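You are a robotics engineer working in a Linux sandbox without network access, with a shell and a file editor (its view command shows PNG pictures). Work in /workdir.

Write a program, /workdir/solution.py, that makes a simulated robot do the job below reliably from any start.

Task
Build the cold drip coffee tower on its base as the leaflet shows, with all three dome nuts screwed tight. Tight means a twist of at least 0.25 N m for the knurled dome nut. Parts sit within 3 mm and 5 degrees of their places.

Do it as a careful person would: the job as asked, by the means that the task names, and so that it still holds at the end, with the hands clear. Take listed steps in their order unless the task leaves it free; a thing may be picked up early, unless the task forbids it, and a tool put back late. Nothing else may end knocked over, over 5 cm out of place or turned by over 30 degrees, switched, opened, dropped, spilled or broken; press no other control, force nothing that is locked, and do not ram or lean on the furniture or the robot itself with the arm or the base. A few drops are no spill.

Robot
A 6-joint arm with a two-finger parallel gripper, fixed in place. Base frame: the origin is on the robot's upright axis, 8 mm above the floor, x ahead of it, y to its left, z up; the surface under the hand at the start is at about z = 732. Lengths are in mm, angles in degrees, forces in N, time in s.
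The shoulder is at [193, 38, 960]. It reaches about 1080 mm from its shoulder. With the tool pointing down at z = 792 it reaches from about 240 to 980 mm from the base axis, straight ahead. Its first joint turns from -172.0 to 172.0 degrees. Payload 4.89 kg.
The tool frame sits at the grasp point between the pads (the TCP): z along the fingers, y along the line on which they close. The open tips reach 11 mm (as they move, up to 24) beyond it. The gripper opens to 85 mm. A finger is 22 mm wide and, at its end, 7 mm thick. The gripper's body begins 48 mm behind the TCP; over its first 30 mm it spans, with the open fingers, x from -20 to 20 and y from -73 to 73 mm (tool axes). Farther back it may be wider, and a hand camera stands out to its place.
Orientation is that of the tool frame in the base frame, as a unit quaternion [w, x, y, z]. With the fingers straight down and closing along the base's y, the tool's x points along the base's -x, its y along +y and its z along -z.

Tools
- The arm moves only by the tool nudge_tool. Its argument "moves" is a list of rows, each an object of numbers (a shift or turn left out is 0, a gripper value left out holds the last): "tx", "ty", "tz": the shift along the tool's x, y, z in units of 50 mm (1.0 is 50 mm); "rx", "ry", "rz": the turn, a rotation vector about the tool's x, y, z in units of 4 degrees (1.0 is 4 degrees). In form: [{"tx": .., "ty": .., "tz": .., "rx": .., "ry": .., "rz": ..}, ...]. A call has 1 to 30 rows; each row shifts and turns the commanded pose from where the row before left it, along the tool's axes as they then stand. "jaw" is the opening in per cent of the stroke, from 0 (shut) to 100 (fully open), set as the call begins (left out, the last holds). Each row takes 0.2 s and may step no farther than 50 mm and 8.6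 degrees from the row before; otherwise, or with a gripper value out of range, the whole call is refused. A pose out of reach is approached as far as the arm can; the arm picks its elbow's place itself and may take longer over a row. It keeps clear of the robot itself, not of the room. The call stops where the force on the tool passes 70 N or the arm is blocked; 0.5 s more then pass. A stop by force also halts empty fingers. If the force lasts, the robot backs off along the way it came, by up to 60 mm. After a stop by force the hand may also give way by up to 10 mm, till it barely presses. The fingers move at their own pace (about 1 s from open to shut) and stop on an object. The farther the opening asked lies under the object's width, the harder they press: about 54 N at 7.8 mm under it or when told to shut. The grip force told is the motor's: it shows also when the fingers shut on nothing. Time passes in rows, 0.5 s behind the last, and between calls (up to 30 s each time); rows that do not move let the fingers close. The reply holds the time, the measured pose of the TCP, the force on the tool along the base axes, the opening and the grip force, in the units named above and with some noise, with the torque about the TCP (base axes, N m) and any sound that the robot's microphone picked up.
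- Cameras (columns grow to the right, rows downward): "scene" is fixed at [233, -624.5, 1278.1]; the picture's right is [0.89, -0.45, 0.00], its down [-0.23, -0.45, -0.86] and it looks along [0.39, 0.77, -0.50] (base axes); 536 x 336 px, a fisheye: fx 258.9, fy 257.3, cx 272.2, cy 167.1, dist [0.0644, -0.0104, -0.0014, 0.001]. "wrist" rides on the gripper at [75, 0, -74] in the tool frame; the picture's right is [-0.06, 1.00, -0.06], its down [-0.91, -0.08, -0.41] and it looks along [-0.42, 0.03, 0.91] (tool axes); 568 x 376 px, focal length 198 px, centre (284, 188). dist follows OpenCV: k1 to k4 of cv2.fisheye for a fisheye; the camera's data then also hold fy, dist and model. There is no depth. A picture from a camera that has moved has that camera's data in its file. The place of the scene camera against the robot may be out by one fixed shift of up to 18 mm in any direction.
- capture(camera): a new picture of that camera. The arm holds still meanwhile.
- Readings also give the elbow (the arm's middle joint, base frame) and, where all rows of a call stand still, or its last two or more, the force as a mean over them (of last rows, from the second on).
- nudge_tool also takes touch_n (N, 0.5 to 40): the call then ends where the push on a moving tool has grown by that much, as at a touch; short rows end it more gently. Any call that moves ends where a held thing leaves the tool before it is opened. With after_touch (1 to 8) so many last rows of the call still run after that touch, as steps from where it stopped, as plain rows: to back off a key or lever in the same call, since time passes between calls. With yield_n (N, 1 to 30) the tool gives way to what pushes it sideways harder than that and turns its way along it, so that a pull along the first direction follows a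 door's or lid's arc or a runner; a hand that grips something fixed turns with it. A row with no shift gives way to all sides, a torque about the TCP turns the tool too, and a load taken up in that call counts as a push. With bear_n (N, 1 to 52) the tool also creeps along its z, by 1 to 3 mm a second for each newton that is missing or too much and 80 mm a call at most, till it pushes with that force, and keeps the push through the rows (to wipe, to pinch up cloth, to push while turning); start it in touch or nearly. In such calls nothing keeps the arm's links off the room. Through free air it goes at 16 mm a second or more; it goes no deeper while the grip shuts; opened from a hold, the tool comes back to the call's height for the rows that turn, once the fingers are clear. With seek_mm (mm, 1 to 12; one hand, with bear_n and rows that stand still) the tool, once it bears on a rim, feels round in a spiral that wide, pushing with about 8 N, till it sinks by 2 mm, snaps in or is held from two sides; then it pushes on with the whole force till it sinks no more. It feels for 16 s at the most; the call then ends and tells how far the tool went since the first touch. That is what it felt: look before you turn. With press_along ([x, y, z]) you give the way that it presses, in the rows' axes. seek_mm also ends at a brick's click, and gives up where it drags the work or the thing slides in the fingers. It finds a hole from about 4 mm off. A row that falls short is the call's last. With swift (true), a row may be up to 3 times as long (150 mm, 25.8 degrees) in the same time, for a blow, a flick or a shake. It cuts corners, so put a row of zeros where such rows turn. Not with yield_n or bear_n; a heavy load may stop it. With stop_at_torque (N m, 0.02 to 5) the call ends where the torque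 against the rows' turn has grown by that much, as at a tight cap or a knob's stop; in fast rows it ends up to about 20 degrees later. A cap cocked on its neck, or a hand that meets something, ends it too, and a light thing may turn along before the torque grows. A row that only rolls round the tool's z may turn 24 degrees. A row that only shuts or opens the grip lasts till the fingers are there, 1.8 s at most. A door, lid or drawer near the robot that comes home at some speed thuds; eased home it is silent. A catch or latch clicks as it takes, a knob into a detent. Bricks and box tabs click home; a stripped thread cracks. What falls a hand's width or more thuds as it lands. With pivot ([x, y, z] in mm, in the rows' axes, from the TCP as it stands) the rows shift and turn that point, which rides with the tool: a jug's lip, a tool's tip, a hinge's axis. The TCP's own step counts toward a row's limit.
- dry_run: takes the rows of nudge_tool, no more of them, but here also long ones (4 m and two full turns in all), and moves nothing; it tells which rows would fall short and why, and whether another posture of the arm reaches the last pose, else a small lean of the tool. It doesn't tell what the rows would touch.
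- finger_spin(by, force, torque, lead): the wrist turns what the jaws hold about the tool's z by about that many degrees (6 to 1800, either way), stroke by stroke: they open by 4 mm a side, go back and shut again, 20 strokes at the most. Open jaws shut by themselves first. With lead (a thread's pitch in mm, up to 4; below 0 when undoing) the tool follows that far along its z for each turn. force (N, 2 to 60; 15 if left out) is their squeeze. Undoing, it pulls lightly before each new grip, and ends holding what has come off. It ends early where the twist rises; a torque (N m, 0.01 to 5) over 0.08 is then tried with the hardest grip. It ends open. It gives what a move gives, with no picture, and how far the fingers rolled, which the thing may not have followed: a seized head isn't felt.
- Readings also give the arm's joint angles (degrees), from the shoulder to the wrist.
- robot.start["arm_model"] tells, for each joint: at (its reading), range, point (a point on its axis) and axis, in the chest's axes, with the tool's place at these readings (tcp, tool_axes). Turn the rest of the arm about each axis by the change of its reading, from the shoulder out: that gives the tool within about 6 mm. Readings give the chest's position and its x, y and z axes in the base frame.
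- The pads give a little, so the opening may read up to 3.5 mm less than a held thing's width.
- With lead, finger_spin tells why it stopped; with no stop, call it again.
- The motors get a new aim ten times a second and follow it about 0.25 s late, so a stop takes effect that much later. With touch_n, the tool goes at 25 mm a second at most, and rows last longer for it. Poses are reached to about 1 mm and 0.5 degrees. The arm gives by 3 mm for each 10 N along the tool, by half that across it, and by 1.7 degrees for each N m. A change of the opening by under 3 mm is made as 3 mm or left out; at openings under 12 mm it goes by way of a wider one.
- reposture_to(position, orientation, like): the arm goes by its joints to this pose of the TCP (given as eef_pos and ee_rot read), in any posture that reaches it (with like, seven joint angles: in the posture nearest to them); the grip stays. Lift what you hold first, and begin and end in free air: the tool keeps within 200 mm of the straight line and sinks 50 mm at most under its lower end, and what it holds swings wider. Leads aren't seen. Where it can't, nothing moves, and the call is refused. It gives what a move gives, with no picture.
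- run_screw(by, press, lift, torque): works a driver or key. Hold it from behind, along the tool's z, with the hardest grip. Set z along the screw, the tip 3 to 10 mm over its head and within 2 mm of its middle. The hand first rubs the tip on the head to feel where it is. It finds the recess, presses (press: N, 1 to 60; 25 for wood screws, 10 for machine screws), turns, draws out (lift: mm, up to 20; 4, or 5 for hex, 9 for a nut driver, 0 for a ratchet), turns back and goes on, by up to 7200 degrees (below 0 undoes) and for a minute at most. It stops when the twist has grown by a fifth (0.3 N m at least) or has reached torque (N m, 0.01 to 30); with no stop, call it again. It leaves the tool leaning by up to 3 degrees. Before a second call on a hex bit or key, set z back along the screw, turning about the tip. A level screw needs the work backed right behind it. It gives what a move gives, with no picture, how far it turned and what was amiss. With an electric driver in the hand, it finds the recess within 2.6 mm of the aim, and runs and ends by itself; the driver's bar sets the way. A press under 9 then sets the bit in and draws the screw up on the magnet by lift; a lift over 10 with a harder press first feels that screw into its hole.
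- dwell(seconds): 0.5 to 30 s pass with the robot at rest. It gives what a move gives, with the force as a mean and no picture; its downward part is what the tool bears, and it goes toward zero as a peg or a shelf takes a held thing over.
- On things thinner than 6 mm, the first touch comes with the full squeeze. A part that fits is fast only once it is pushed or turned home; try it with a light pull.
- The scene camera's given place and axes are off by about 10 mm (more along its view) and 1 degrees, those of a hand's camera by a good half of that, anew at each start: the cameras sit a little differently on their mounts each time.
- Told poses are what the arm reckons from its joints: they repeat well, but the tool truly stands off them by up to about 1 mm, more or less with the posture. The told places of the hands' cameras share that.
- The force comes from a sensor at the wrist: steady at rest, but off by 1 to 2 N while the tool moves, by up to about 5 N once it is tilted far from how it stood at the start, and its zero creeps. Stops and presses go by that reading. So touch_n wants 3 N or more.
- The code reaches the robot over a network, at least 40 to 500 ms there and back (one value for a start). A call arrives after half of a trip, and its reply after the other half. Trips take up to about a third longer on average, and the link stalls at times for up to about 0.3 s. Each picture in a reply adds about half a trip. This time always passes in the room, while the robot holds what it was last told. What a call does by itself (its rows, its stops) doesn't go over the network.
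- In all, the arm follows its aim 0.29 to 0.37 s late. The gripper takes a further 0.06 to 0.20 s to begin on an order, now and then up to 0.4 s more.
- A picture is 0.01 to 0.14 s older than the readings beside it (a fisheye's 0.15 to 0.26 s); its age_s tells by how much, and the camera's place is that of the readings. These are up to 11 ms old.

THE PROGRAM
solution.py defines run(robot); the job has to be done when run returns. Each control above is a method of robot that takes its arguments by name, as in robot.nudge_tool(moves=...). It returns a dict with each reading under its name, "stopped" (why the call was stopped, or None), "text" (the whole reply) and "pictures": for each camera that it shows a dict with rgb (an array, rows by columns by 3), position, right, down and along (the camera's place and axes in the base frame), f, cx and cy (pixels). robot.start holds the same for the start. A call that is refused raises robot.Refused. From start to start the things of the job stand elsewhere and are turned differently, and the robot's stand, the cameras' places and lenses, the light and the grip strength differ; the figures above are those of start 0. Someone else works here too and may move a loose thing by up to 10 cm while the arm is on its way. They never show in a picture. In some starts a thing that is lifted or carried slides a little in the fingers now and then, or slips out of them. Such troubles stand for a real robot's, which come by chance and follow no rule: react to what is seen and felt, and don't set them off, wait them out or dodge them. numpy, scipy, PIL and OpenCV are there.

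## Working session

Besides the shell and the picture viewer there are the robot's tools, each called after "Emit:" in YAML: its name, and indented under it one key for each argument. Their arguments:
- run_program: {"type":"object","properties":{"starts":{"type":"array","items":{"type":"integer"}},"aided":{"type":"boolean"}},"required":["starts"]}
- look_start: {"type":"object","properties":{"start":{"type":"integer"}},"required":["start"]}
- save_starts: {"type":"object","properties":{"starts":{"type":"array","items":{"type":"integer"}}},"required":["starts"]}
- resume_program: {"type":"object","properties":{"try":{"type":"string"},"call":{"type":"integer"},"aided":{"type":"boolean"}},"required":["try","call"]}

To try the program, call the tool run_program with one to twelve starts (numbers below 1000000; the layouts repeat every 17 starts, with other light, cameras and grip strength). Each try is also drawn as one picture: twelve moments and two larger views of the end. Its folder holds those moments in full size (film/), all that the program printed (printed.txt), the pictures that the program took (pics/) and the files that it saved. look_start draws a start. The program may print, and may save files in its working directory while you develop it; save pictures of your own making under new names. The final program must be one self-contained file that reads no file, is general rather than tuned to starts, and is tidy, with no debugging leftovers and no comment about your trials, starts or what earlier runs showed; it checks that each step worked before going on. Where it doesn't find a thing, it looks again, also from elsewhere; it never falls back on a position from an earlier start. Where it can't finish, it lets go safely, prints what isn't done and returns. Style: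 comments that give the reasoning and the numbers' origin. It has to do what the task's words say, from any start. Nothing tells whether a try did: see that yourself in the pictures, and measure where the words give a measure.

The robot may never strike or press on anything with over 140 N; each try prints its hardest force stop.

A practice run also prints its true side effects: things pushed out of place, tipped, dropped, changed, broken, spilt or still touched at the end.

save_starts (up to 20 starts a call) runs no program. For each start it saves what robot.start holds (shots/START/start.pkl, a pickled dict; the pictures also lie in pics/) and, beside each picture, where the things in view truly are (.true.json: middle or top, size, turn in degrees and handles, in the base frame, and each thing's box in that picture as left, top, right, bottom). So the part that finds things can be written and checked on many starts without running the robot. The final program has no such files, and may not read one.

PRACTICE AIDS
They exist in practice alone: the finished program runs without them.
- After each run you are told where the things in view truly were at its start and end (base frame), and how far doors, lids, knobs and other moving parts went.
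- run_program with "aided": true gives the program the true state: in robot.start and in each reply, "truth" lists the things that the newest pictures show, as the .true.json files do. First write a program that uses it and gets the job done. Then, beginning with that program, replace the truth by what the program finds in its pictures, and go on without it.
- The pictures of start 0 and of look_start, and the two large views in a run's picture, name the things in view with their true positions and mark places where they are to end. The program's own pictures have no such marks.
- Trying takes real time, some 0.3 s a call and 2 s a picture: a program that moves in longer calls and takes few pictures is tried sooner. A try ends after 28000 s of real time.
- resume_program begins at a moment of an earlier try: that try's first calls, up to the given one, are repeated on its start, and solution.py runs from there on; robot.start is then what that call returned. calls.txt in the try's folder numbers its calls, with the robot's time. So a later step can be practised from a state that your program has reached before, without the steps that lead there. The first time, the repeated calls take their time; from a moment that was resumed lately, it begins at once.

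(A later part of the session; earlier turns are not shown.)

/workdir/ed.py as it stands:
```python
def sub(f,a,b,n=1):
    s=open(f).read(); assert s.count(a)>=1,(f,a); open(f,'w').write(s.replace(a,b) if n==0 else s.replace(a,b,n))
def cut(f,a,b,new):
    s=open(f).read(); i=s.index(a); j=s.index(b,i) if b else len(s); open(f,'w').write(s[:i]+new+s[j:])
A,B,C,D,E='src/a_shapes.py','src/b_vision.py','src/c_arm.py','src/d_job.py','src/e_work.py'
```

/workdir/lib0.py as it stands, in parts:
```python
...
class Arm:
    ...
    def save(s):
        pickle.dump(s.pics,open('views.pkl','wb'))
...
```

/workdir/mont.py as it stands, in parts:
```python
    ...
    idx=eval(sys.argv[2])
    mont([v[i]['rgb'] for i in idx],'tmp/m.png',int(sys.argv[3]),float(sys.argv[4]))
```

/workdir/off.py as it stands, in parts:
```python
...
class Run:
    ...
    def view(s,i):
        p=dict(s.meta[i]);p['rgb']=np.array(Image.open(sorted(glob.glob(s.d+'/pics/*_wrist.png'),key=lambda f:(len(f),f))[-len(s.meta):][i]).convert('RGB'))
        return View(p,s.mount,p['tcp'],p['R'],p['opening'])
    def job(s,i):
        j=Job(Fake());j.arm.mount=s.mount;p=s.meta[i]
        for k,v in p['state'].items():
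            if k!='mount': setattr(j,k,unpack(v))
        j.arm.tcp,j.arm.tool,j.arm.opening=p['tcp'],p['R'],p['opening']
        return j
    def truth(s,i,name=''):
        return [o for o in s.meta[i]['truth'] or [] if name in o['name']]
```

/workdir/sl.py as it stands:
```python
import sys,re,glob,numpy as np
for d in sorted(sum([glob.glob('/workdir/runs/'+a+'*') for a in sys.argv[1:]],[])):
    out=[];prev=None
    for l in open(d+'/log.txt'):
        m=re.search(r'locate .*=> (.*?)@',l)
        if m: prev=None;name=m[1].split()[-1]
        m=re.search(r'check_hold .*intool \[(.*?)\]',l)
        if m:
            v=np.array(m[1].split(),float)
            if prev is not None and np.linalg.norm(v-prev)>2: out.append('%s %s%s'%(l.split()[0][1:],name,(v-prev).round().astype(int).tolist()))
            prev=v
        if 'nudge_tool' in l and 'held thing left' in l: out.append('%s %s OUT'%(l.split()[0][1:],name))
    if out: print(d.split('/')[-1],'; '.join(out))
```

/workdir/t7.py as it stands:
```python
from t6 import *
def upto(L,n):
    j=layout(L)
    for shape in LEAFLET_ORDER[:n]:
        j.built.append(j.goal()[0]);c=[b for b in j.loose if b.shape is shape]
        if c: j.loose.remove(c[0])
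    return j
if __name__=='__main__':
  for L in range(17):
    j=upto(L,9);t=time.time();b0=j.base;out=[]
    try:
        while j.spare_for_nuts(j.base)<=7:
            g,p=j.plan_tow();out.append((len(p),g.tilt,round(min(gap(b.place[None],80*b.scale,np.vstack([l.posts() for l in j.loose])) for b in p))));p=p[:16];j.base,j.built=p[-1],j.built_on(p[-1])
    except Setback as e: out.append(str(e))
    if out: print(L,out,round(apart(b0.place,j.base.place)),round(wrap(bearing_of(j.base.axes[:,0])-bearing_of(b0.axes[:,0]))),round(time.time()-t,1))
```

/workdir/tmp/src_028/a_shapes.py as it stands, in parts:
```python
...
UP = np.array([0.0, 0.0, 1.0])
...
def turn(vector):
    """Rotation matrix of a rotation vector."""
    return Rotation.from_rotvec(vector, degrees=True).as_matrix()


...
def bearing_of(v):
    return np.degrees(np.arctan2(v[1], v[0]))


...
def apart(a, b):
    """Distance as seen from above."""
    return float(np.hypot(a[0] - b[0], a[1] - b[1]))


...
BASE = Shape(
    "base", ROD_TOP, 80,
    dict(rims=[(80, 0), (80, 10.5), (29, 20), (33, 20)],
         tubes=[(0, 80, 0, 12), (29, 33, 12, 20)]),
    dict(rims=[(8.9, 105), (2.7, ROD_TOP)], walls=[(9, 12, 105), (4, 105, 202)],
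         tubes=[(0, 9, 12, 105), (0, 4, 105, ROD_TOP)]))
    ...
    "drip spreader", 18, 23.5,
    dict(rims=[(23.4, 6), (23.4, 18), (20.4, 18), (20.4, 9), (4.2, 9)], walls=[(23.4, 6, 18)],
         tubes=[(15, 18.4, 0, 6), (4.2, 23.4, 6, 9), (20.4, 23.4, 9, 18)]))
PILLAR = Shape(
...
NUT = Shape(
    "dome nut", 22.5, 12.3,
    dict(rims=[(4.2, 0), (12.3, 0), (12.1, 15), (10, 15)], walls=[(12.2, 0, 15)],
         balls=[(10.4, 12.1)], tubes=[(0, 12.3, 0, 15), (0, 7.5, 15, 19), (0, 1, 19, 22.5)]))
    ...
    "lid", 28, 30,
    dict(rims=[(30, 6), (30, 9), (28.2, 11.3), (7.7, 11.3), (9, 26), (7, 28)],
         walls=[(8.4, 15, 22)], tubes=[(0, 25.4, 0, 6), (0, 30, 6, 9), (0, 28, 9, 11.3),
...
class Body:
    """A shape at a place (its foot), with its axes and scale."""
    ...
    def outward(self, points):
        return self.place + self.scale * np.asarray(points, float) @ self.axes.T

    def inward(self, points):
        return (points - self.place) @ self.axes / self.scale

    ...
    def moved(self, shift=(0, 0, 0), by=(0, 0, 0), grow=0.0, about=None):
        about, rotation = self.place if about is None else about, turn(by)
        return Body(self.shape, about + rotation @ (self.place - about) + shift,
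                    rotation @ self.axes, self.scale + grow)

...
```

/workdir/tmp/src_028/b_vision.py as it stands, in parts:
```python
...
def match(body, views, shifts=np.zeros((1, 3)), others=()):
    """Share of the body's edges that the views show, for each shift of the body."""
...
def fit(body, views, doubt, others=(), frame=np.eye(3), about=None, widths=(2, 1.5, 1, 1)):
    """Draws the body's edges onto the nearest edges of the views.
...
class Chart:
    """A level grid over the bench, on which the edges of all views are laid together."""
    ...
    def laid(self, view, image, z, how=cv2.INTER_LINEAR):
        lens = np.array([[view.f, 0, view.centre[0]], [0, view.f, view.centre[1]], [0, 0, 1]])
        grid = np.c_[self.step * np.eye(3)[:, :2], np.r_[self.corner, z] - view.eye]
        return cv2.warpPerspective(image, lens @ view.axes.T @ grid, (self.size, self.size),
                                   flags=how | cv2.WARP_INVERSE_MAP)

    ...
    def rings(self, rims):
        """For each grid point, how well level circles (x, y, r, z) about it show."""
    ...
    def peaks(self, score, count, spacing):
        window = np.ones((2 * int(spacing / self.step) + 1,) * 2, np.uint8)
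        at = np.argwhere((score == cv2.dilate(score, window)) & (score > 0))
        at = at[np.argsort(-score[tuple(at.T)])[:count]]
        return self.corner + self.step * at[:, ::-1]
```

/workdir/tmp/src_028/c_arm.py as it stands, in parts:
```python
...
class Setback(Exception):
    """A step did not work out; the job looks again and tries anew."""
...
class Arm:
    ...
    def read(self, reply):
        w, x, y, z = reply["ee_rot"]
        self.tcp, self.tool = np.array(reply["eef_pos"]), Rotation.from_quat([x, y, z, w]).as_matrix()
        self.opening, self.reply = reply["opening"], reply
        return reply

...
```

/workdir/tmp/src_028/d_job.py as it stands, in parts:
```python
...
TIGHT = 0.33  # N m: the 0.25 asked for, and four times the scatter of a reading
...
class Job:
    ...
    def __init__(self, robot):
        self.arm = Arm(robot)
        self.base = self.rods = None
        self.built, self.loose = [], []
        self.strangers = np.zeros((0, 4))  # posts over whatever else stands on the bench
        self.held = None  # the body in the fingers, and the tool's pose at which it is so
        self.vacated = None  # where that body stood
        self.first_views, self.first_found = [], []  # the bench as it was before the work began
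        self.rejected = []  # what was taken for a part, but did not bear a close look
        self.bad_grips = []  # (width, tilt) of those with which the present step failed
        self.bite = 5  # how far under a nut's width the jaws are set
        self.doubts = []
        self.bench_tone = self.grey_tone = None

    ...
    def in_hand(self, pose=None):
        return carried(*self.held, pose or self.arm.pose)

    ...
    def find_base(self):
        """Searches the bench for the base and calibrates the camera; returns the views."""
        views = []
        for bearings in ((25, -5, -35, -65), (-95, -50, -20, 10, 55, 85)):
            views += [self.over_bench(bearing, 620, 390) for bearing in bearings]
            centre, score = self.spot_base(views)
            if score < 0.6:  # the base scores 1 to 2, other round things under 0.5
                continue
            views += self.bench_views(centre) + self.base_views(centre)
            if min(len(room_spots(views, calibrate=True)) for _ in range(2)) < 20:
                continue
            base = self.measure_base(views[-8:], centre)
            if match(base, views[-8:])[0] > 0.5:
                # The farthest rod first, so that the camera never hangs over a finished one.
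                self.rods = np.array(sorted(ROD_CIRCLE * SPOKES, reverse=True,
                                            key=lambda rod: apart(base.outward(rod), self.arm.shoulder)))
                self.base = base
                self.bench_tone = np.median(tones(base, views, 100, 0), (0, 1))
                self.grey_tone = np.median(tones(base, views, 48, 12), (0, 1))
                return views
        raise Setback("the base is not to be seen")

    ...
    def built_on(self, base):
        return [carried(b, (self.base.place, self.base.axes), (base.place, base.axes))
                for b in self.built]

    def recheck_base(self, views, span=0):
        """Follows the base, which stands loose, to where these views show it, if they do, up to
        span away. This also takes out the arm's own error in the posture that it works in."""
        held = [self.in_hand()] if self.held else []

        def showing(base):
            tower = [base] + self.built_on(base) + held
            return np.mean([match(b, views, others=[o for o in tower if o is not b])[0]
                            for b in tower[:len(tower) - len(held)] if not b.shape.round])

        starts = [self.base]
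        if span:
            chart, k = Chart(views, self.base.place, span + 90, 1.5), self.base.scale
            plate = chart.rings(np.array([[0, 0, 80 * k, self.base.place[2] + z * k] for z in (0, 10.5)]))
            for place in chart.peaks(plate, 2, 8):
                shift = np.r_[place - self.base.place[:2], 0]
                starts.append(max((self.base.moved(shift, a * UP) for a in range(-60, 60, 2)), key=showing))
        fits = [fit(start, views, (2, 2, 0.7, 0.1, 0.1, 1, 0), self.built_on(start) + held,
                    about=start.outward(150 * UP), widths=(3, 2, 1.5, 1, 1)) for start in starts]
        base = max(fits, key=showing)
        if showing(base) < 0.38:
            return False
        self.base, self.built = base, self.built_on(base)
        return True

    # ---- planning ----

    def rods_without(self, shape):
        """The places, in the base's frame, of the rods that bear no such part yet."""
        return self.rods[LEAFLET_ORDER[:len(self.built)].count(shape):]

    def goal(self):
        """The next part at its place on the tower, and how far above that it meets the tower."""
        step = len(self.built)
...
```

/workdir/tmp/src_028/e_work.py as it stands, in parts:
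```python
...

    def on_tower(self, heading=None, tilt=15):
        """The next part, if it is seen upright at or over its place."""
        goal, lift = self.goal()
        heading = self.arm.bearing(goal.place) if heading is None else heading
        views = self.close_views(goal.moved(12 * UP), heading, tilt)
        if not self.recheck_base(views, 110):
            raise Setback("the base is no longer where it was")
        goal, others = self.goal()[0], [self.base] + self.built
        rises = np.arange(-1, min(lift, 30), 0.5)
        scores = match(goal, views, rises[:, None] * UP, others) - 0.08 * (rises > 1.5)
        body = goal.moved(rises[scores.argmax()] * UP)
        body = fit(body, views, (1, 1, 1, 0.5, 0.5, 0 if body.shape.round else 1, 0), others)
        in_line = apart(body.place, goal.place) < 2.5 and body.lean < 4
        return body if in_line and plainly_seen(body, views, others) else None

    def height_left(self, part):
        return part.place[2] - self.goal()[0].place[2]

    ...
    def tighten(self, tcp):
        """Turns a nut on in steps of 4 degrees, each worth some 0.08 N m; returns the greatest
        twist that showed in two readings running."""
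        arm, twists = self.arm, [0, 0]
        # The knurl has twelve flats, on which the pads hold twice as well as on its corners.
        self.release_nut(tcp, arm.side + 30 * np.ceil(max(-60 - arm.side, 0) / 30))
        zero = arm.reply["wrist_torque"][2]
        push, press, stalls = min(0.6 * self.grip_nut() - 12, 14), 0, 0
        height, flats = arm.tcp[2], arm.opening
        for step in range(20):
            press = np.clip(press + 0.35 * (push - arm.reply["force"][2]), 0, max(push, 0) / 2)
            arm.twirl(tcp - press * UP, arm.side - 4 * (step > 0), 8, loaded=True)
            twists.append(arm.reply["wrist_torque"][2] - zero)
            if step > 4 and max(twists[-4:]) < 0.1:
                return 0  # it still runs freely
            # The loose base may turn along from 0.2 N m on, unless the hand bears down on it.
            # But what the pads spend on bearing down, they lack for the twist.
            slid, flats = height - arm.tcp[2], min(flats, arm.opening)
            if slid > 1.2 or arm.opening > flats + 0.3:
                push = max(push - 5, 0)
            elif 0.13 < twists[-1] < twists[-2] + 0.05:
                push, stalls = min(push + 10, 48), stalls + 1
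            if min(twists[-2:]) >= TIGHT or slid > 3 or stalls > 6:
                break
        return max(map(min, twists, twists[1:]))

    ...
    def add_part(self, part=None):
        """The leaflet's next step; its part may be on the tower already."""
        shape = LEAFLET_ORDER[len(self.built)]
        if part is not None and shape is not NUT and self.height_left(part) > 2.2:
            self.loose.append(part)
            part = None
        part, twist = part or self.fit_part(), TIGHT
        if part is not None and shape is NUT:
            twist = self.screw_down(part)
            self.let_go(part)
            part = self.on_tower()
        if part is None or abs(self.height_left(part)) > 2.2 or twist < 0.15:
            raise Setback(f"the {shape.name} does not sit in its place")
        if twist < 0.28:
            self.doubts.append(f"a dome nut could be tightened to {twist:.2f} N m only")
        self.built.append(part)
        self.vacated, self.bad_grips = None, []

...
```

```bash
cd /workdir && cat tw.py; python3 tw.py 028 | cut -c1-230
```

```text
import sys,re,glob
for d in sorted(glob.glob('/workdir/runs/'+sys.argv[1]+'*')):
    on=False;print(d.split('/')[-1])
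    for l in open(d+'/log.txt'):
        if 'MARK tighten' in l: on=True;o=[];c=l.split()[0]
        m=re.search(r'-> \[.*?, .*?, (.*?)\] F \[.*?, .*?, (.*?)\] T \[.*?, .*?, (.*?)\] o (\S+) (\S+)',l)
        if on and m: o.append([float(x) for x in m.groups()])
        if on and '] tighten' in l:
            on=False;k=max(i for i,x in enumerate(o) if x[4]<3);o=o[k+1:]
            print(' ',c[1:],'g%.0f F%.0f dz%.1f do%.1f'%(o[0][4],max(x[1] for x in o),o[0][0]-min(x[0] for x in o),max(x[3] for x in o)-min(x[3] for x in o)),' '.join('%d'%round(100*x[2]) for x in o[1:]),'=',l.split('=>')[1].strip())
        if '] screw_down' in l: print('  --')
028_start20
  c334 g49 F13 dz1.3 do0.9 -3 11 7 -4 15 23 27 38 43 = 0.41
  --
  c404 g56 F20 dz0.8 do0.9 -2 5 16 21 26 35 47 = 0.36
  --
  c478 g49 F22 dz0.4 do0.0 0 14 18 37 46 = 0.39
  --
028_start21
  c452 g57 F13 dz0.2 do0.3 -1 15 24 34 44 = 0.35
  --
  c521 g50 F13 dz0.1 do0.0 1 19 37 41 = 0.36
  --
  c630 g38 F18 dz0.7 do0.8 2 14 20 20 33 42 52 = 0.41
  --
  c693 g39 F10 dz0.3 do0.5 -6 37 51 = 0.34
  --
  c752 g57 F12 dz0.5 do0.5 -8 52 75 = 0.49
  --
  c811 g40 F12 dz0.7 do0.5 -4 43 50 = 0.41
  --
  c870 g50 F13 dz1.5 do0.8 -28 12 35 49 48 = 0.46
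  --
028_start27
  c410 g42 F18 dz0.3 do0.0 -4 11 19 26 25 32 46 = 0.33
  --
  c487 g43 F19 dz0.5 do0.3 9 20 26 25 41 35 = 0.36
  --
  c560 g42 F22 dz0.1 do0.0 7 21 25 41 49 = 0.43
  --
028_start28
  c352 g59 F19 dz0.9 do0.9 0 21 29 6 6 32 35 41 36 = 0.34
  --
  c429 g47 F20 dz1.3 do0.9 -2 14 11 15 27 32 43 51 = 0.43
  --
  c503 g60 F12 dz1.2 do0.9 -8 20 8 19 26 33 42 53 = 0.41
  --
028_start29
  c587 g36 F23 dz0.6 do0.4 2 20 23 37 33 40 34 36 26 29 27 28 25 31 26 23 26 28 28 19 = 0.31
  c613 g35 F18 dz0.3 do0.4 2 30 34 41 39 = 0.36
  --
  c729 g37 F17 dz0.1 do0.4 2 40 24 42 36 = 0.36
  --
  c813 g37 F9 dz0.3 do0.4 3 27 40 26 21 27 27 27 29 28 23 26 17 30 34 32 29 23 27 30 = 0.31
  c839 g35 F18 dz0.5 do0.0 6 28 22 30 36 38 = 0.37
  --
028_start30
  c329 g50 F22 dz0.3 do0.0 3 30 25 31 37 38 = 0.37
  --
  c398 g58 F42 dz0.4 do0.4 5 20 25 35 30 33 50 31 44 39 = 0.37
  --
  c470 g58 F32 dz0.7 do0.9 8 13 22 33 33 26 48 44 = 0.42
  --
028_start32
  c454 g52 F12 dz0.5 do0.3 -3 15 23 31 44 = 0.33
  --
  c520 g43 F12 dz0.5 do0.0 -12 40 58 = 0.41
  --
  c587 g54 F13 dz1.2 do1.5 -13 19 8 4 24 35 45 = 0.34
  --
028_start33
  c358 g31 F14 dz4.2 do0.3 -4 6 8 11 16 20 24 = 0.19
  c375 g31 F6 dz1.0 do1.1 -5 23 36 28 27 21 14 9 6 -4 14 36 31 27 13 17 11 4 -4 10 = 0.32
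  c401 g30 F6 dz0.8 do1.1 -2 31 32 27 20 17 10 5 -2 13 34 32 = 0.33
  --
  c480 g32 F10 dz1.6 do1.1 -2 25 32 35 25 23 19 8 8 1 1 = 0
  c497 g31 F6 dz1.0 do1.1 5 22 19 13 8 0 4 26 34 29 23 19 14 9 4 1 26 39 26 24 = 0.28
  c523 g30 F5 dz0.5 do1.1 7 32 27 21 14 10 4 -2 7 34 33 = 0.34
  --
  c598 g31 F10 dz2.5 do1.1 -1 18 27 32 30 23 21 19 11 7 -4 4 27 37 28 26 15 7 11 3 = 0.30
  c624 g30 F5 dz0.7 do1.1 20 22 17 9 5 -7 14 35 29 27 22 16 11 5 -3 10 34 26 27 23 = 0.29
  c650 g31 F5 dz0.4 do1.1 4 19 14 9 7 -5 8 = 0
  c663 g31 F5 dz0.9 do1.1 8 32 25 22 16 10 6 -1 1 26 36 27 13 19 11 8 0 -2 26 38 = 0.28
  --
```

```bash
cd /workdir && ls runs/028_start29 runs/028_start29/film | head -40; grep -E "plan_tow|\] tow|make_way|set_aside|Setback" runs/028_start29/log.txt | cut -c1-200; grep -E "recheck_base" runs/028_start29/log.txt | awk '{print $1,$7,$8,$9,$10}' | sed 's/  */ /g' | awk 'NR%4==0' | cut -c1-60; cat t6.py; cat t7b.py
```

```text
runs/028_start29:
calls.txt
film
film.png
log.txt
marks.pkl
meta.pkl
pics
printed.txt
solution.py

runs/028_start29/film:
00_0s.png
01_56s.png
02_136s.png
03_217s.png
04_344s.png
05_575s.png
06_937s.png
07_1158s.png
08_1433s.png
09_1768s.png
10_2181s.png
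11_2681s.png
[c158 p59 t317] !! put Setback: stopped on the way: stopped in row 15: the held thing left the tool; the commanded pose is now the measured one
[c158 p59 t317] !! add_part Setback: stopped on the way: stopped in row 15: the held thing left the tool; the commanded pose is now the measured one
[c219 p84 t462] set_aside (drip spreader@[754.51 -12.4  755.43] lean180.0 err[-6.5 -2.4 -4.6] tilt100, ()) => None 
[c219 p84 t462] make_way (drip spreader@[754.51 -12.4  755.43] lean180.0 err[-6.5 -2.4 -4.6] tilt100) => None 
[c224 p86 t476] !! locate Setback: the drip spreader is not where it was seen
[c224 p86 t476] !! take Setback: the drip spreader is not where it was seen
[c224 p86 t476] !! set_aside Setback: the drip spreader is not where it was seen
[c224 p86 t476] !! make_way Setback: the drip spreader is not where it was seen
[c224 p86 t476] !! add_part Setback: the drip spreader is not where it was seen
[c279 p109 t610] set_aside (drip spreader@[810.07  -5.52 755.4 ] lean180.0 err[-1.9 -5.5  0.4] tilt96, ()) => None 
[c279 p109 t610] make_way (drip spreader@[810.07  -5.52 755.4 ] lean180.0 err[-1.9 -5.5  0.4] tilt96) => None 
[c284 p111 t625] !! locate Setback: the drip spreader is not where it was seen
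[c284 p111 t625] !! take Setback: the drip spreader is not where it was seen
[c284 p111 t625] !! set_aside Setback: the drip spreader is not where it was seen
[c284 p111 t625] !! make_way Setback: the drip spreader is not where it was seen
[c284 p111 t625] !! add_part Setback: the drip spreader is not where it was seen
[c342 p134 t756] set_aside (drip spreader@[816.45  47.52 755.44] lean180.0 err[-1.6 -3.5 -3.6] tilt95, ()) => None 
[c342 p134 t756] make_way (drip spreader@[816.45  47.52 755.44] lean180.0 err[-1.6 -3.5 -3.6] tilt95) => None 
[c347 p136 t771] !! locate Setback: the drip spreader is not where it was seen
[c347 p136 t771] !! take Setback: the drip spreader is not where it was seen
[c347 p136 t771] !! set_aside Setback: the drip spreader is not where it was seen
[c347 p136 t771] !! make_way Setback: the drip spreader is not where it was seen
[c347 p136 t771] !! add_part Setback: the drip spreader is not where it was seen
[c523 p198 t1129] plan_tow  => (0, grip(h-1 t45 w16.6), (12)) 
[c534 p200 t1161] tow  => None 
[c629 p211 t1355] !! add_part Setback: the dome nut does not sit in its place
[c669 p230 t1438] plan_tow  => (0, grip(h-35 t45 w16.6), (30)) 
[c681 p232 t1502] tow  => None 
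[c745 p243 t1646] plan_tow  => (0, grip(h51 t45 w16.6), (base@[856.21 -27.86 738.94] lean0.0 yaw131.13 err[0.2 0.1 0.9] tilt0, base@[854.2  -31.06 738.94] lean0.0 yaw130.46 err[-1.8 -3.1  0.9] tilt0, 
[c756 p245 t1692] tow  => None 
[c756 p245 t1692] make_way (dome nut@[921.29  24.39 738.81] lean0.0 err[-0.7 -0.6  0.8] tilt0) => None 
[c861 p258 t1918] !! locate Setback: the dome nut is not where it was seen
[c861 p258 t1918] !! take Setback: the dome nut is not where it was seen
[c861 p258 t1918] !! set_aside Setback: the dome nut is not where it was seen
[c861 p258 t1918] !! make_way Setback: the dome nut is not where it was seen
[c861 p258 t1918] !! add_part Setback: the dome nut is not where it was seen
[c902 p277 t2027] !! locate Setback: the dome nut is not where it was seen
[c902 p277 t2027] !! take Setback: the dome nut is not where it was seen
[c902 p277 t2027] !! add_part Setback: the dome nut is not where it was seen
[c938 p294 t2096] plan_tow  => (0, grip(h10 t45 w16.6), (15)) 
[c949 p296 t2159] tow  => None 
[c949 p296 t2159] make_way (dome nut@[864.04 -37.38 751.46] lean90.0 err[  67.   -70.4 -162.5] tilt0) => None 
[c954 p298 t2192] !! locate Setback: the dome nut is not where it was seen
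[c954 p298 t2192] !! take Setback: the dome nut is not where it was seen
[c954 p298 t2192] !! set_aside Setback: the dome nut is not where it was seen
[c954 p298 t2192] !! make_way Setback: the dome nut is not where it was seen
[c954 p298 t2192] !! add_part Setback: the dome nut is not where it was seen
[c989 p315 t2252] plan_tow  => (0, grip(h-6 t45 w16.6), (9)) 
[c1000 p317 t2314] tow  => None 
[c1000 p317 t2314] make_way (dome nut@[783.76 -80.63 751.12] lean90.0 err[  54.8  -38.6 -162.9] tilt0) => None 
[c1005 p319 t2347] !! locate Setback: the dome nut is not where it was seen
[c1005 p319 t2347] !! take Setback: the dome nut is not where it was seen
[c1005 p319 t2347] !! set_aside Setback: the dome nut is not where it was seen
[c1005 p319 t2347] !! make_way Setback: the dome nut is not where it was seen
[c1005 p319 t2347] !! add_part Setback: the dome nut is not where it was seen
[c1041 p336 t2420] plan_tow  => (0, grip(h-14 t45 w16.6), (9)) 
[c1052 p338 t2483] tow  => None 
[c1052 p338 t2483] make_way (dome nut@[776.05 -56.93 751.37] lean90.0 err[  72.   -33.9 -162.6] tilt0) => None 
[c1057 p340 t2513] !! locate Setback: the dome nut is not where it was seen
[c1057 p340 t2513] !! take Setback: the dome nut is not where it was seen
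[c1057 p340 t2513] !! set_aside Setback: the dome nut is not where it was seen
[c1057 p340 t2513] !! make_way Setback: the dome nut is not where it was seen
[c1057 p340 t2513] !! add_part Setback: the dome nut is not where it was seen
[c1092 p357 t2581] plan_tow  => (0, grip(h-14 t45 w16.6), (9)) 
[c1103 p359 t2645] tow  => None 
[c1103 p359 t2645] make_way (dome nut@[793.55  58.8  751.1 ] lean90.0 err[  63.5  -26.2 -162.9] tilt2) => None 
[c1108 p361 t2677] !! locate Setback: the dome nut is not where it was seen
[c1108 p361 t2677] !! take Setback: the dome nut is not where it was seen
[c1108 p361 t2677] !! set_aside Setback: the dome nut is not where it was seen
[c1108 p361 t2677] !! make_way Setback: the dome nut is not where it was seen
[c1108 p361 t2677] !! add_part Setback: the dome nut is not where it was seen
[c83 base@[ 919.18 -111.75 738.79]
[c112 base@[ 918.97 -111.94 738.78]
[c193 base@[ 919.34 -111.83 738.8
[c383 base@[ 919.43 -111.84 738.84]
[c429 base@[ 919.39 -111.75 738.78]
[c460 base@[ 919.35 -111.84 738.98]
[c497 base@[ 919.43 -111.69 738.66]
[c534 base@[ 881.2 -116.02 738.57]
[c629 base@[ 946.03 -106.37 739.1
[c695 base@[859.4 -40.51 738.77] lean0.1
[c756 base@[853.61 -32.68 738.94] lean0.0
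[c856 base@[776.99 -32.78 739.18] lean0.0
[c989 base@[746.83 -1.08 739.76] lean0.1
[c1092 base@[708.96 37.59 739.74] lean0.1
from off import *
import json
class Fake:
    start=pickle.load(open('shots/0/start.pkl','rb'))
BASES={0:(920,-145,-139),1:(829,-117,-163),2:(896,-119,-135),3:(792,-344,None),4:(963,25,-139),5:(830,-62,-141),6:(907,-63,-171),7:(814,-69,-111),8:(615,-538,-138),9:(804,-34,-161),10:(845,17,-68),11:(968,-136,None),12:(919,-112,-130),13:(714,-281,-122),14:(850,-146,-117),15:(948,-136,None),16:(964,-188,None)}
def layout(L):
    j=Job(Fake());T=json.load(open(f'shots/{L}/pics/000_scene.true.json'))['things']
    k=[o for o in T if o['name']=='tower shelf'][0]['size'][0]/138.4;z=T[0]['foot_top_z'][0]
    x,y,a=BASES[L]
    if a is None:
        V,v=loadviews(glob.glob(f'runs/00[78]_start{102+L}')[0]);b=max((slide(Body(BASE,(x,y,z),turn(a*UP),k),V[1:2],12,2) for a in range(0,120,3)),key=lambda t:t[1])[0];a=bearing_of(b.axes[:,0])-90
    j.base=Body(BASE,(x,y,z),turn((a+90)*UP),k)
    j.rods=np.array(sorted(ROD_CIRCLE*SPOKES,reverse=True,key=lambda r:apart(j.base.outward(r),j.arm.shoulder)))
    j.loose=[Body(NAMES[o['name']],np.r_[o['centre'][:2],z]-(16.5*k*level(o['yaw']+90.) if 'shelf' in o['name'] else 0),turn((o['yaw']+90)*UP),k) for o in T if o['name'] in NAMES and o['name']!='tower base']
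    j.first_found=list(j.loose);return j
if __name__=='__main__':
  for L in range(17):
    t=time.time();j=layout(L);line='%d D%d y%d '%(L,apart(j.base.place,j.arm.shoulder),wrap(bearing_of(j.base.axes[:,0])-j.arm.bearing(j.base.place),120))
    for shape in LEAFLET_ORDER:
        g,lift=j.goal();c=[b for b in j.loose if b.shape is shape]
        if c:
            b=min(c,key=lambda b:apart(b.place,j.arm.shoulder));cost,grip,h=j.plan(b,[g.moved(by=a*UP) for a in range(0,360,10 if shape.round else 120)],lift+12)
            if grip: line+='%s%s %d/%d '%(shape.name[-3:],'' if abs(grip.width/b.scale-BANDS[shape][0][0])<.1 else '2',grip.tilt,cost)
            else:
                line+='**%s** '%shape.name
            j.loose.remove(b)
        j.built.append(g)
    print(line,round(time.time()-t))
from t7 import *
def tow(j,g,p):
    P=np.vstack([l.posts() for l in j.loose]);b0=j.base
    print('  tow len',len(p),'tilt',g.tilt,'h%.0f'%wrap(g.heading),'room',round(min(gap(b.place[None],80*b.scale,P) for b in p)),p[-1].place-b0.place,round(wrap(bearing_of(p[-1].axes[:,0])-bearing_of(b0.axes[:,0]))),[j.handy(b,p[-1],j.loose) for b in j.loose])
    j.base,j.built=p[-1],j.built_on(p[-1])
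def take(j,b,g): j.loose.remove(b);j.vacated=b;j.held=(b,g.pose);j.arm.opening=g.width;print('  take',b.shape.name,'lean %.0f'%b.lean,b.place,g.tilt,round(g.heading))
def set_down(j,goals):
    (body,pose),posts=j.held,j.posts()
    g=min(goals,key=lambda g:apart(g.middle,j.vacated.middle)/50+j.grip_cost(pitching_pose(body,pose,g),j.arm.opening+12,30,posts));p=pitching_pose(body,pose,g)
    print('  down',g.place,'lean %.0f'%g.lean,'h%.0f t%.0f'%(heading_of(p[1]),np.degrees(np.arccos(min(1,-p[1][2,2])))),'low %.1f'%(lowest_point(p,j.arm.opening)-j.base.place[2]));j.loose.append(g);j.held=None
Job.tow,Job.take,Job.set_down=tow,take,set_down
if __name__=='__main__':
  for L in (15,16):
    j=upto(L,9);t=time.time();print(L)
    while j.spare_for_nuts(j.base)<7: j.draw_near()
    print('  %.0fs'%(time.time()-t))
```

View /workdir/runs/028_start29/film.png

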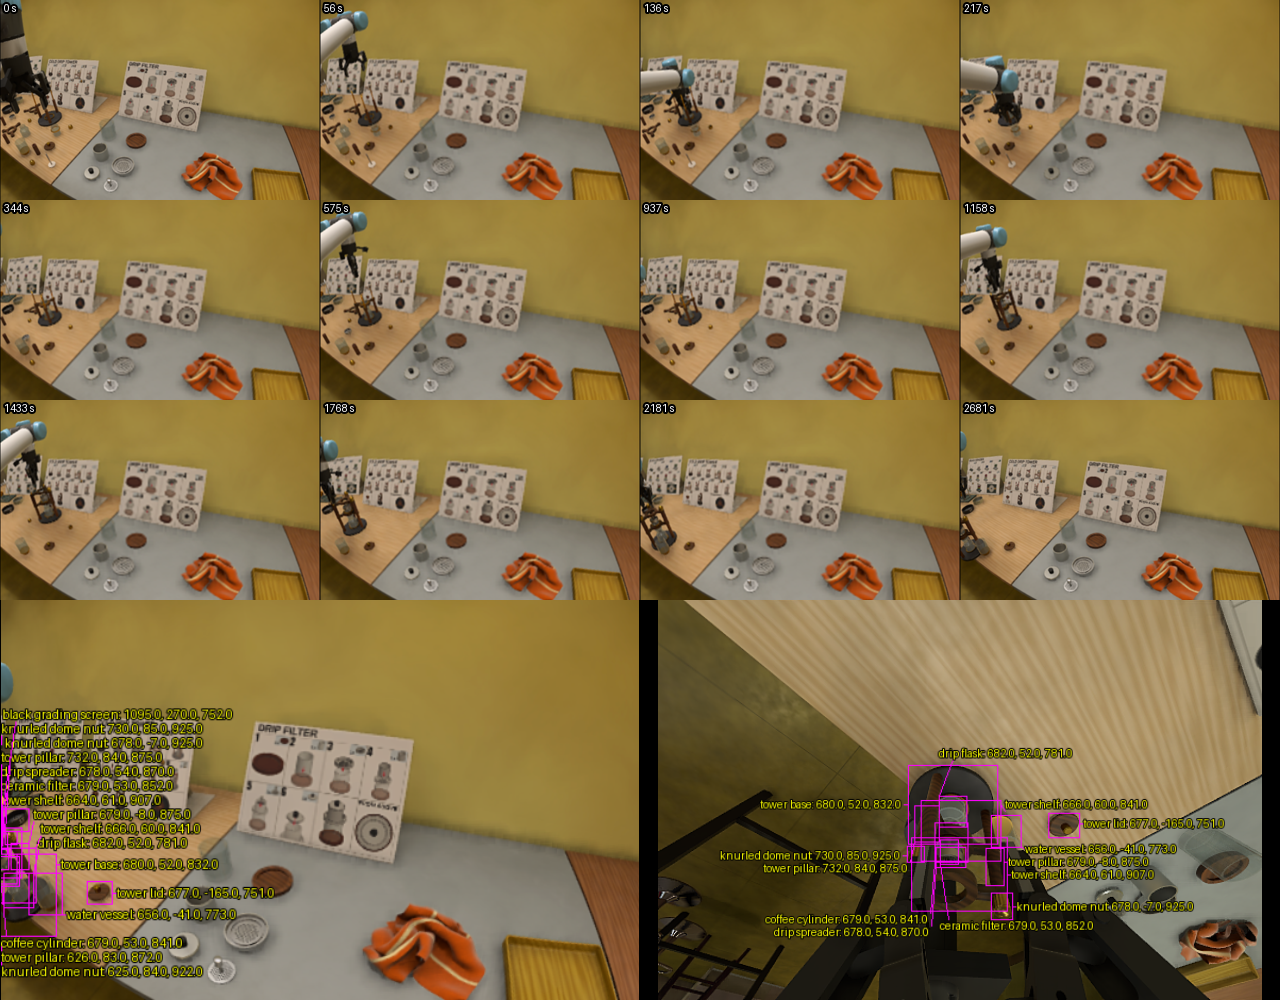

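```bash
cd /workdir && cat t7.py t18.py t19.py t20.py; python3 sl.py 02 | cut -c1-200 | tail -30
```

```text
from t6 import *
def upto(L,n):
    j=layout(L)
    for shape in LEAFLET_ORDER[:n]:
        j.built.append(j.goal()[0]);c=[b for b in j.loose if b.shape is shape]
        if c: j.loose.remove(c[0])
    return j
if __name__=='__main__':
  for L in range(17):
    j=upto(L,9);t=time.time();b0=j.base;out=[]
    try:
        while j.spare_for_nuts(j.base)<=7:
            g,p=j.plan_tow();out.append((len(p),g.tilt,round(min(gap(b.place[None],80*b.scale,np.vstack([l.posts() for l in j.loose])) for b in p))));p=p[:16];j.base,j.built=p[-1],j.built_on(p[-1])
    except Setback as e: out.append(str(e))
    if out: print(L,out,round(apart(b0.place,j.base.place)),round(wrap(bearing_of(j.base.axes[:,0])-bearing_of(b0.axes[:,0]))),round(time.time()-t,1))
from off import *
import re
name=sys.argv[1];r=Run(name);p=int(re.search(r'p(\d+) t\d+\] VIEWS',open(r.d+'/log.txt').read())[1])
j=r.job(p);j.loose=[];j.strangers=np.zeros((0,4));V0=[r.view(i) for i in range(21)];t=time.time()
j.find_parts(V0,LEAFLET_ORDER);print(name,'first',len(j.loose),'%.0fs'%(time.time()-t))
V=[r.view(i) for i in range(p+1,p+10)];T={}
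for i in range(p+1,p+10):
    for o in r.truth(i):
        if o['name'] in NAMES and o['name']!='tower base': T[tuple(o['centre'])]=o
for sh in {NAMES[o['name']] for o in T.values() if o.get('tilt',0)>20 and o['centre'][2]>700}-{SHELF,PILLAR}:
    O=[o for o in T.values() if NAMES[o['name']] is sh and o['centre'][2]>700];j.loose=[Body(NAMES[o['name']],np.r_[o['centre'][:2],j.base.place[2]],np.eye(3),j.base.scale) for o in T.values() if NAMES[o['name']] is not sh];n=len(j.loose);t=time.time();j.find_parts(V,[sh]*len(O))
    print(' ',sh.name,[(o.get('tilt'),round(apart(o['centre'],j.base.place))) for o in O],[(round(b.lean),round(min(apart(b.middle,o['centre']) for o in O)),round(float(j.merit(b,V)),2)) for b in j.loose[n:]],'%.0fs'%(time.time()-t),flush=True)
from off import *
import re
name=sys.argv[1];r=Run(name);p=int(re.search(r'p(\d+) t\d+\] VIEWS',open(r.d+'/log.txt').read())[1])
j=r.job(p);V=[r.view(i) for i in range(p+1,p+10)];out={}
for sh in (FLASK,VESSEL,FILTER): out[sh.name]=[(b.place,b.axes) for b in j.lying(sh,V)]
pickle.dump(out,open('tmp/ly_%s.pkl'%name,'wb'))
from off import *
import re
ims=[]
for name in ('027_start24','027_start27'):
  r=Run(name);p=int(re.search(r'p(\d+) t\d+\] VIEWS',open(r.d+'/log.txt').read())[1]);j=r.job(p);V=[r.view(i) for i in range(p+1,p+10)];V0=[r.view(i) for i in range(21)]
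  T=[o for i in range(p+1,p+10) for o in r.truth(i) if o['name'] in NAMES]
  for n,L in pickle.load(open('tmp/ly_%s.pkl'%name,'rb')).items():
    sh={s.name:s for s in LEAFLET_ORDER}[n];c=[o['centre'] for o in T if NAMES[o['name']] is sh][0];R=[]
    for pl,ax in L:
        b=Body(sh,pl,ax,j.base.scale);bv=best_views(V,b.middle,8);m=j.merit(b,V);old=match(b,best_views(V0,b.middle,8))[0]
        R.append((m-.5*old,m,old,apart(b.middle,c),apart(b.middle,j.base.place),[len(v.edges_of(b,[j.base])[0]) for v in bv],b,bv))
    R.sort(key=lambda x:-x[0]);print(name,n)
    print("   ",[(round(float(x[0]),2),round(x[3])) for x in R[:12]])
022_start19 c339 nut[0, 0, 2]
023_start20 c263 shelf[-2, 0, -2]; c306 shelf[-3, 0, -3]
023_start21 c84 shelf[0, 0, 4]
023_start24 c145 filter[-2, 0, -7]; c152 filter[-3, 0, -2]
023_start27 c382 nut OUT; c491 nut OUT
023_start29 c58 flask[1, 0, 6]; c521 shelf OUT
023_start32 c587 nut[20, 0, 15]; c589 nut[-3, 0, -1]
023_start33 c594 nut OUT; c596 nut OUT; c741 nut OUT
025_start33 c33 lid OUT; c79 lid OUT
027_start26 c163 lid OUT
028_start21 c135 filter[0, 0, 2]; c318 shelf OUT
028_start27 c314 nut OUT; c594 vessel[0, 0, 2]
028_start29 c158 spreader OUT
028_start32 c350 shelf[-1, 7, 1]
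028_start33 c195 pillar[1, 0, -3]
```

```bash
cd /workdir && cat > tmp/e30.py <<'EOF'
import sys; sys.path.insert(0,'/workdir')
from ed import *
# --- base follows in the bench's plane, without piling up errors in height and tilt
sub(D,'''        self.base = self.rods = None
''','''        self.base = self.rods = self.first_base = None
''')
sub(D,'''                self.base = base
                self.bench_tone''','''                self.base = self.first_base = base
                self.bench_tone''')
cut(D,'''    def recheck_base(self''','''    # ---- planning ----''','''    def recheck_base(self, views, span=0, pivot=None):
        """Follows the base, which stands loose, to where these views show it, if they do: up to
        span away, and turned about its middle or about the rod at pivot."""
        held = [self.in_hand()] if self.held else []

        def showing(base):
            tower = [base] + self.built_on(base) + held
            return np.mean([match(b, views, others=[o for o in tower if o is not b])[0]
                            for b in tower[:len(tower) - len(held)] if not b.shape.round])

        # Each fit starts level on the bench. It may leave it a little, to take out the arm's own
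        # error in the posture that it works in.
        bench, k = self.first_base.place[2], self.base.scale
        starts = [Body(BASE, (*self.base.place[:2], bench), turn(bearing_of(self.base.axes[:, 0]) * UP), k)]
        if span:
            chart = Chart(views, self.base.place, span + 90, 1.5)
            plate = chart.rings(np.array([[0, 0, 80 * k, bench + z * k] for z in (0, 10.5)]))
            for place in chart.peaks(plate, 2, 8):
                shift = np.r_[place - self.base.place[:2], 0]
                starts.append(max((starts[0].moved(shift, a * UP) for a in range(-60, 60, 2)), key=showing))
        fits = [fit(start, views, (2, 2, 0.3, 0.1, 0.1, 1, 0), self.built_on(start) + held,
                    about=start.outward(150 * UP), widths=(3, 2, 1.5, 1, 1)) for start in starts]
        base = max(fits, key=showing)
        if showing(base) < 0.38:
            return False
        if pivot is not None:
            base = min((base.moved(by=a * base.axes[:, 2]) for a in (0, 120, 240)),
                       key=lambda b: apart(b.outward(self.base.inward(pivot)), pivot))
        self.base, self.built = base, self.built_on(base)
        return True

''')
sub(E,'''    def on_tower(self, heading=None, tilt=15):''','''    def on_tower(self, heading=None, tilt=15, pivot=None):''')
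sub(E,'''self.recheck_base(views, 110):
            raise Setback("the base is no longer where it was")
        goal, others''','''self.recheck_base(views, 110, pivot):
            raise Setback("the base is no longer where it was")
        goal, others''')
sub(E,'''            part = self.on_tower()
        if part is None or abs(self.height_left(part)) > 2.2 or twist < 0.15:''','''            part = self.on_tower(pivot=part.place)
        if part is None or abs(self.height_left(part)) > (3 if shape is NUT else 2.2) or twist < 0.15:''')
EOF
python3 tmp/e30.py
cat > t21.py <<'EOF'
# replays recheck_base / on_tower on the logged views; errors against truth
from off import *
import re
def true_base(r,i):
    for k in range(i,i-6,-1):
        for o in r.truth(k,'tower base'): return np.r_[o['centre'][:2],o['foot_top_z'][0]]
for name in sys.argv[1:]:
    r=Run(name);out=[];zs=[];dx=[]
    for m in re.finditer(r'p(\d+) t\d+\] on_tower  => (\w[^@]*)@.* off \[(.*)\]',open(r.d+'/log.txt').read()):
        p=int(m[1]);j=r.job(p);j.first_base=r.job(22).base;V=[r.view(p-1),r.view(p)]
        j.close_views=lambda *a:V
        b=j.on_tower();old=np.array(m[3].split(),float)
        out.append('%s %.1f>%s'%(m[2][-3:],old[2],'None' if b is None else '%.1f'%j.height_left(b)));zs.append(j.base.place[2]-true_base(r,p)[2])
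        if b: dx.append((np.hypot(*old[:2]),apart(b.place,j.goal()[0].place)))
    print(name,' '.join(out));print('   z',np.round(zs,1),'xy',np.mean(dx,0),np.max(dx,0))
EOF
python3 t21.py 028_start21 028_start29 028_start20 028_start32
```

```text
028_start21 ask 0.2>0.4 elf -0.4>-0.4 der -0.6>-0.4 der -0.5>-0.2 lar -0.0>0.1 lar -0.3>-0.1 lar 0.1>0.2 elf 0.1>0.2 nut 8.0>8.4 nut 0.5>0.7 nut 8.8>9.2 nut 0.3>0.7 nut 10.2>9.8 nut 2.6>2.0 nut 2.6>1.6 nut 2.6>1.7 nut 3.5>2.0 nut 2.5>1.3 nut 2.6>1.6 nut 2.4>1.5 nut 2.4>1.8 nut 2.6>1.7
   z [ 0.1  0.4 -0.   0.1  0.2  0.1  0.  -0.  -0.   0.   0.  -0.  -0.2 -0.2 -0.2 -0.2 -0.2 -0.2 -0.2 -0.2 -0.2 -0.2] xy [0.45 0.35] [0.88 0.73]
028_start29 ask -0.1>-0.1 elf 0.1>0.1 der -0.3>-0.3 der -0.3>-0.4 lar 0.2>0.2 lar 0.1>0.2 lar 0.7>0.6 elf 0.3>0.2 nut 8.3>8.4 nut 8.4>8.5 nut 0.2>0.5 nut 7.5>7.7 nut 0.5>0.8
   z [0.8 0.7 0.7 0.7 0.7 0.8 0.7 0.8 0.8 0.8 0.8 0.9 0.8] xy [0.44 0.46] [0.66 0.61]
028_start20 ask 0.4>0.4 elf -0.3>-0.3 der -0.3>-0.1 der -1.0>-0.7 lar -0.8>-0.5 lar -0.9>-0.6 lar -0.3>0.1 elf -0.1>0.1 nut 9.6>9.8 nut 1.2>1.2 nut 8.8>9.3 nut 0.6>0.9 nut 8.5>9.2 nut 1.1>1.6 sel 0.3>0.7 lid -0.2>0.1
   z [0.5 0.5 0.5 0.6 0.3 0.5 0.4 0.4 0.4 0.5 0.3 0.4 0.2 0.3 0.2 0.3] xy [0.56 0.56] [0.96 1.09]
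028_start32 ask -0.3>-0.1 elf -0.2>-0.1 der -0.3>-0.2 der -0.3>-0.3 lar -0.1>0.1 lar 0.1>0.1 lar -0.4>-0.1 elf 0.4>0.3 nut 9.3>9.5 nut 0.7>0.8 nut 10.0>10.3 nut 1.2>1.3 nut 8.9>10.1 nut 0.5>1.0 sel 0.2>0.3 lid 0.2>0.0
   z [-0.1  0.1 -0.1 -0.1 -0.1 -0.2 -0.1 -0.2 -0.2 -0.1 -0.2 -0.2 -0.2 -0.2 -0.2 -0.2] xy [0.43 0.43] [0.89 0.91]
```

```bash
cd /workdir && cat > tmp/e31.py <<'EOF'
import sys; sys.path.insert(0,'/workdir')
from ed import *
sub(E,'''twist that showed in two readings running."""''','''twist that two readings have shown."""''')
sub(E,'''                return 0  # it still runs freely''','''                break  # it still runs freely''')
sub(E,'''arm.opening > flats + 0.3''','''arm.opening > flats + 0.6''')
sub(E,'''            if min(twists[-2:]) >= TIGHT or''','''            if sorted(twists)[-2] >= TIGHT or''')
sub(E,'''        return max(map(min, twists, twists[1:]))''','''        return sorted(twists)[-2]''')
sub(A,'''    dict(rims=[(23.4, 6), (23.4, 18), (20.4, 18), (20.4, 9), (4.2, 9)], walls=[(23.4, 6, 18)],
''','''    dict(rims=[(15, 0), (18.4, 0), (4.2, 6), (23.4, 6), (23.4, 18), (20.4, 18), (20.4, 9), (4.2, 9)],
         walls=[(23.4, 6, 18)],
''')
sub(A,'''rims=[(30, 6), (30, 9), (28.2''','''rims=[(25.4, 0), (30, 6), (30, 9), (28.2''')
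EOF
python3 tmp/e31.py; ls -t x*.py | head -5; cat $(ls -t x*.py | head -2); cat mont.py
cat > t22.py <<'EOF'
from off import *
import re,warnings
warnings.simplefilter('ignore')
def photo(chart,views,z):
    L=[]
    for v in views:
        im=np.log(cv2.GaussianBlur(v.rgb.astype(np.float32),(0,0),1)+8);im[~v.free]=np.nan
        a=chart.laid(v,im,z,cv2.INTER_NEAREST);a[a==0]=np.nan
        t=np.arange(chart.size)*chart.step;x,y,h=np.r_[chart.corner,z]-v.eye
        a[np.hypot(t+x,t[:,None]+y)>1.3*abs(h)]=np.nan
        L.append(a)
    return np.nanmedian(L,0)
ims=[]
for name,a,n in (('027_start24',None,9),('027_start27',None,9),('028_start29',60,17)):
    r=Run(name)
    if a is None: a=int(re.search(r'p(\d+) t\d+\] VIEWS',open(r.d+'/log.txt').read())[1])+1
    j=r.job(a);V=[r.view(i) for i in range(a,a+n)];V0=[r.view(i) for i in range(21)]
    ch=Chart(V,j.base.place,480,2.0);z=j.base.place[2]+10;t=time.time()
    A,B=photo(ch,V0,z),photo(ch,V,z);d=np.nan_to_num(B-A);d-=np.median(d[d.any(2)],0)
    c=np.linalg.norm(cv2.GaussianBlur(d,(0,0),2)-cv2.GaussianBlur(np.clip(d,-.05,.05),(0,0),25),axis=2);print(time.time()-t)
    f=lambda x:np.nan_to_num(np.exp(x)-8).clip(0,255).astype(np.uint8)
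    C=np.repeat((c*800).clip(0,255).astype(np.uint8)[...,None],3,2)
    for i in range(a,a+n):
        for o in r.truth(i,'flask'): cv2.circle(C,tuple(((np.array(o['centre'][:2])-ch.corner)/2).astype(int)),26,(255,0,0))
    ims+=[f(A),f(B),C]
Image.fromarray(np.vstack([np.hstack(ims[i:i+3]) for i in range(0,len(ims),3)])).save('tmp/m.png')
EOF
python3 t22.py
```

```text
x5.py
x3.py
x4.py
x2.py
x1.py
def _run(robot):
    j=Job(robot);a=j.arm;j.survey();rng=np.random.default_rng(int(abs(a.mount.error[0])*1000))
    for b in sorted(j.loose,key=lambda b:-b.shape.height):
        try:
            c,g,h=j.plan(b,b,40)
            if g is None or abs(g.tilt)>20: continue
            j.take(b,g);t=rng.uniform(0,40)*rng.choice([-1,1]);h=a.bearing(b.place)+rng.uniform(-90,90)
            j.travel(j.lookout((b.place+[0,0,245],hand(h,t))))
            a.follow(a.line(a.aim,(a.aim[0]-60*level(a.bearing(b.place)+rng.uniform(-60,60))+20*UP,a.aim[1])),opening=a.opening+12);j.held=None
            _log('DROP',b.shape.name,b.place,t)
        except Setback as e: print(b.shape.name,e);j.back_off()
    _log('VIEWS');j.bench_views(j.base.place)
    T={}
    for p in _D.pics[-9:]:
        for o in p['truth']:
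            if o['name'] in _TN.values(): T[tuple(o['centre'])]=o
    print(' '.join('%s:%s'%(o['name'][-4:],o.get('tilt')) for o in T.values()))
    for o in T.values():
        if o.get('tilt',0)>20:
            b=Body(NUT,np.r_[o['centre'][:2],o['foot_top_z'][1]-22],np.eye(3),1);j.close_views(b,a.bearing(b.place),20);_log('CLOSE',o)
def _run(robot):
    j=Job(robot);a=j.arm
    def base():
        t=robot.capture(camera='scene')['truth']; a.look(); t=t+_D.pics[-1]['truth']
        o=[o for o in t if o['name']=='tower base']
        if not o: return j.base
        o=o[0];z0,z1=o['foot_top_z']
        return Body(BASE,np.r_[o['centre'][:2],z0],turn((o['yaw']+90)*UP),(z1-z0)/204.5)
    def gaps(pose):
        L=a.links(*pose);p=j.base.posts()
        g=[gap(x[None],42,p) for x in L];k=int(np.argmin(g))
        return 'link%d %.1f hand %.1f'%(k,g[k],gap(pose[0]+hand_points(round(a.opening))@pose[1].T,0,p)),min(g)
    def probe(tag,f,n):
        j.base=base()
        a.go(raised(f(0),260));a.go(f(0),15);print(tag,'start',gaps(a.pose)[0])
        for i in range(1,n):
            if gaps(f(i))[1]>22: continue
            a.go(f(i),3)
            hit=[k for k in a.reply if 'leant' in k]
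            if hit or np.hypot(*a.reply['force'][:2])>5 or gaps(a.pose)[1]<-12:
                break
        print('  ',i,gaps(a.pose)[0],hit,a.reply['force'],'moved',(base().place-j.base.place)[:2],'spare %.0f'%a.spare(*a.pose))
        a.go(f(0),10);a.go(a.drawn_in(*raised(f(0),260)))
    a.jaws(40)
    a.go((np.array([850,-60,1100.]),hand(0,20)));j.base=base()
    if j.base.place[0]<930:
        probe('side',lambda i:(np.array([1062,95-3*i,792.]),hand(-3,40)),30)
        probe('under first',lambda i:(np.array([1085,-22,880.-3*i]),hand(-8,35)),25)
        probe('under middle',lambda i:(np.array([1050,-165,880.-3*i]),hand(-15,35)),25)
    else:
        P=np.array([1055,-80,790.])
        probe('left',lambda i:(P,hand(-40-1*i,45)),25)
        probe('right',lambda i:(P,hand(-40+1*i,45)),25)
import sys,pickle,numpy as np,cv2
from PIL import Image
def mont(ims,out,cols=2,scale=1.5):
    ims=[cv2.resize(i,None,fx=scale,fy=scale,interpolation=cv2.INTER_CUBIC) if scale!=1 else i for i in ims]
    h,w=max(i.shape[0] for i in ims),max(i.shape[1] for i in ims)
    rows=(len(ims)+cols-1)//cols
    M=np.zeros((rows*h,cols*w,3),np.uint8)
    for k,i in enumerate(ims): M[k//cols*h:k//cols*h+i.shape[0],k%cols*w:k%cols*w+i.shape[1]]=i
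    Image.fromarray(M).save(out)
if __name__=='__main__':
    v=pickle.load(open(sys.argv[1]+'/views.pkl','rb'))
    idx=eval(sys.argv[2])
    mont([v[i]['rgb'] for i in idx],'tmp/m.png',int(sys.argv[3]),float(sys.argv[4]))
1.3232781887054443
1.0747408866882324
1.4496140480041504
```

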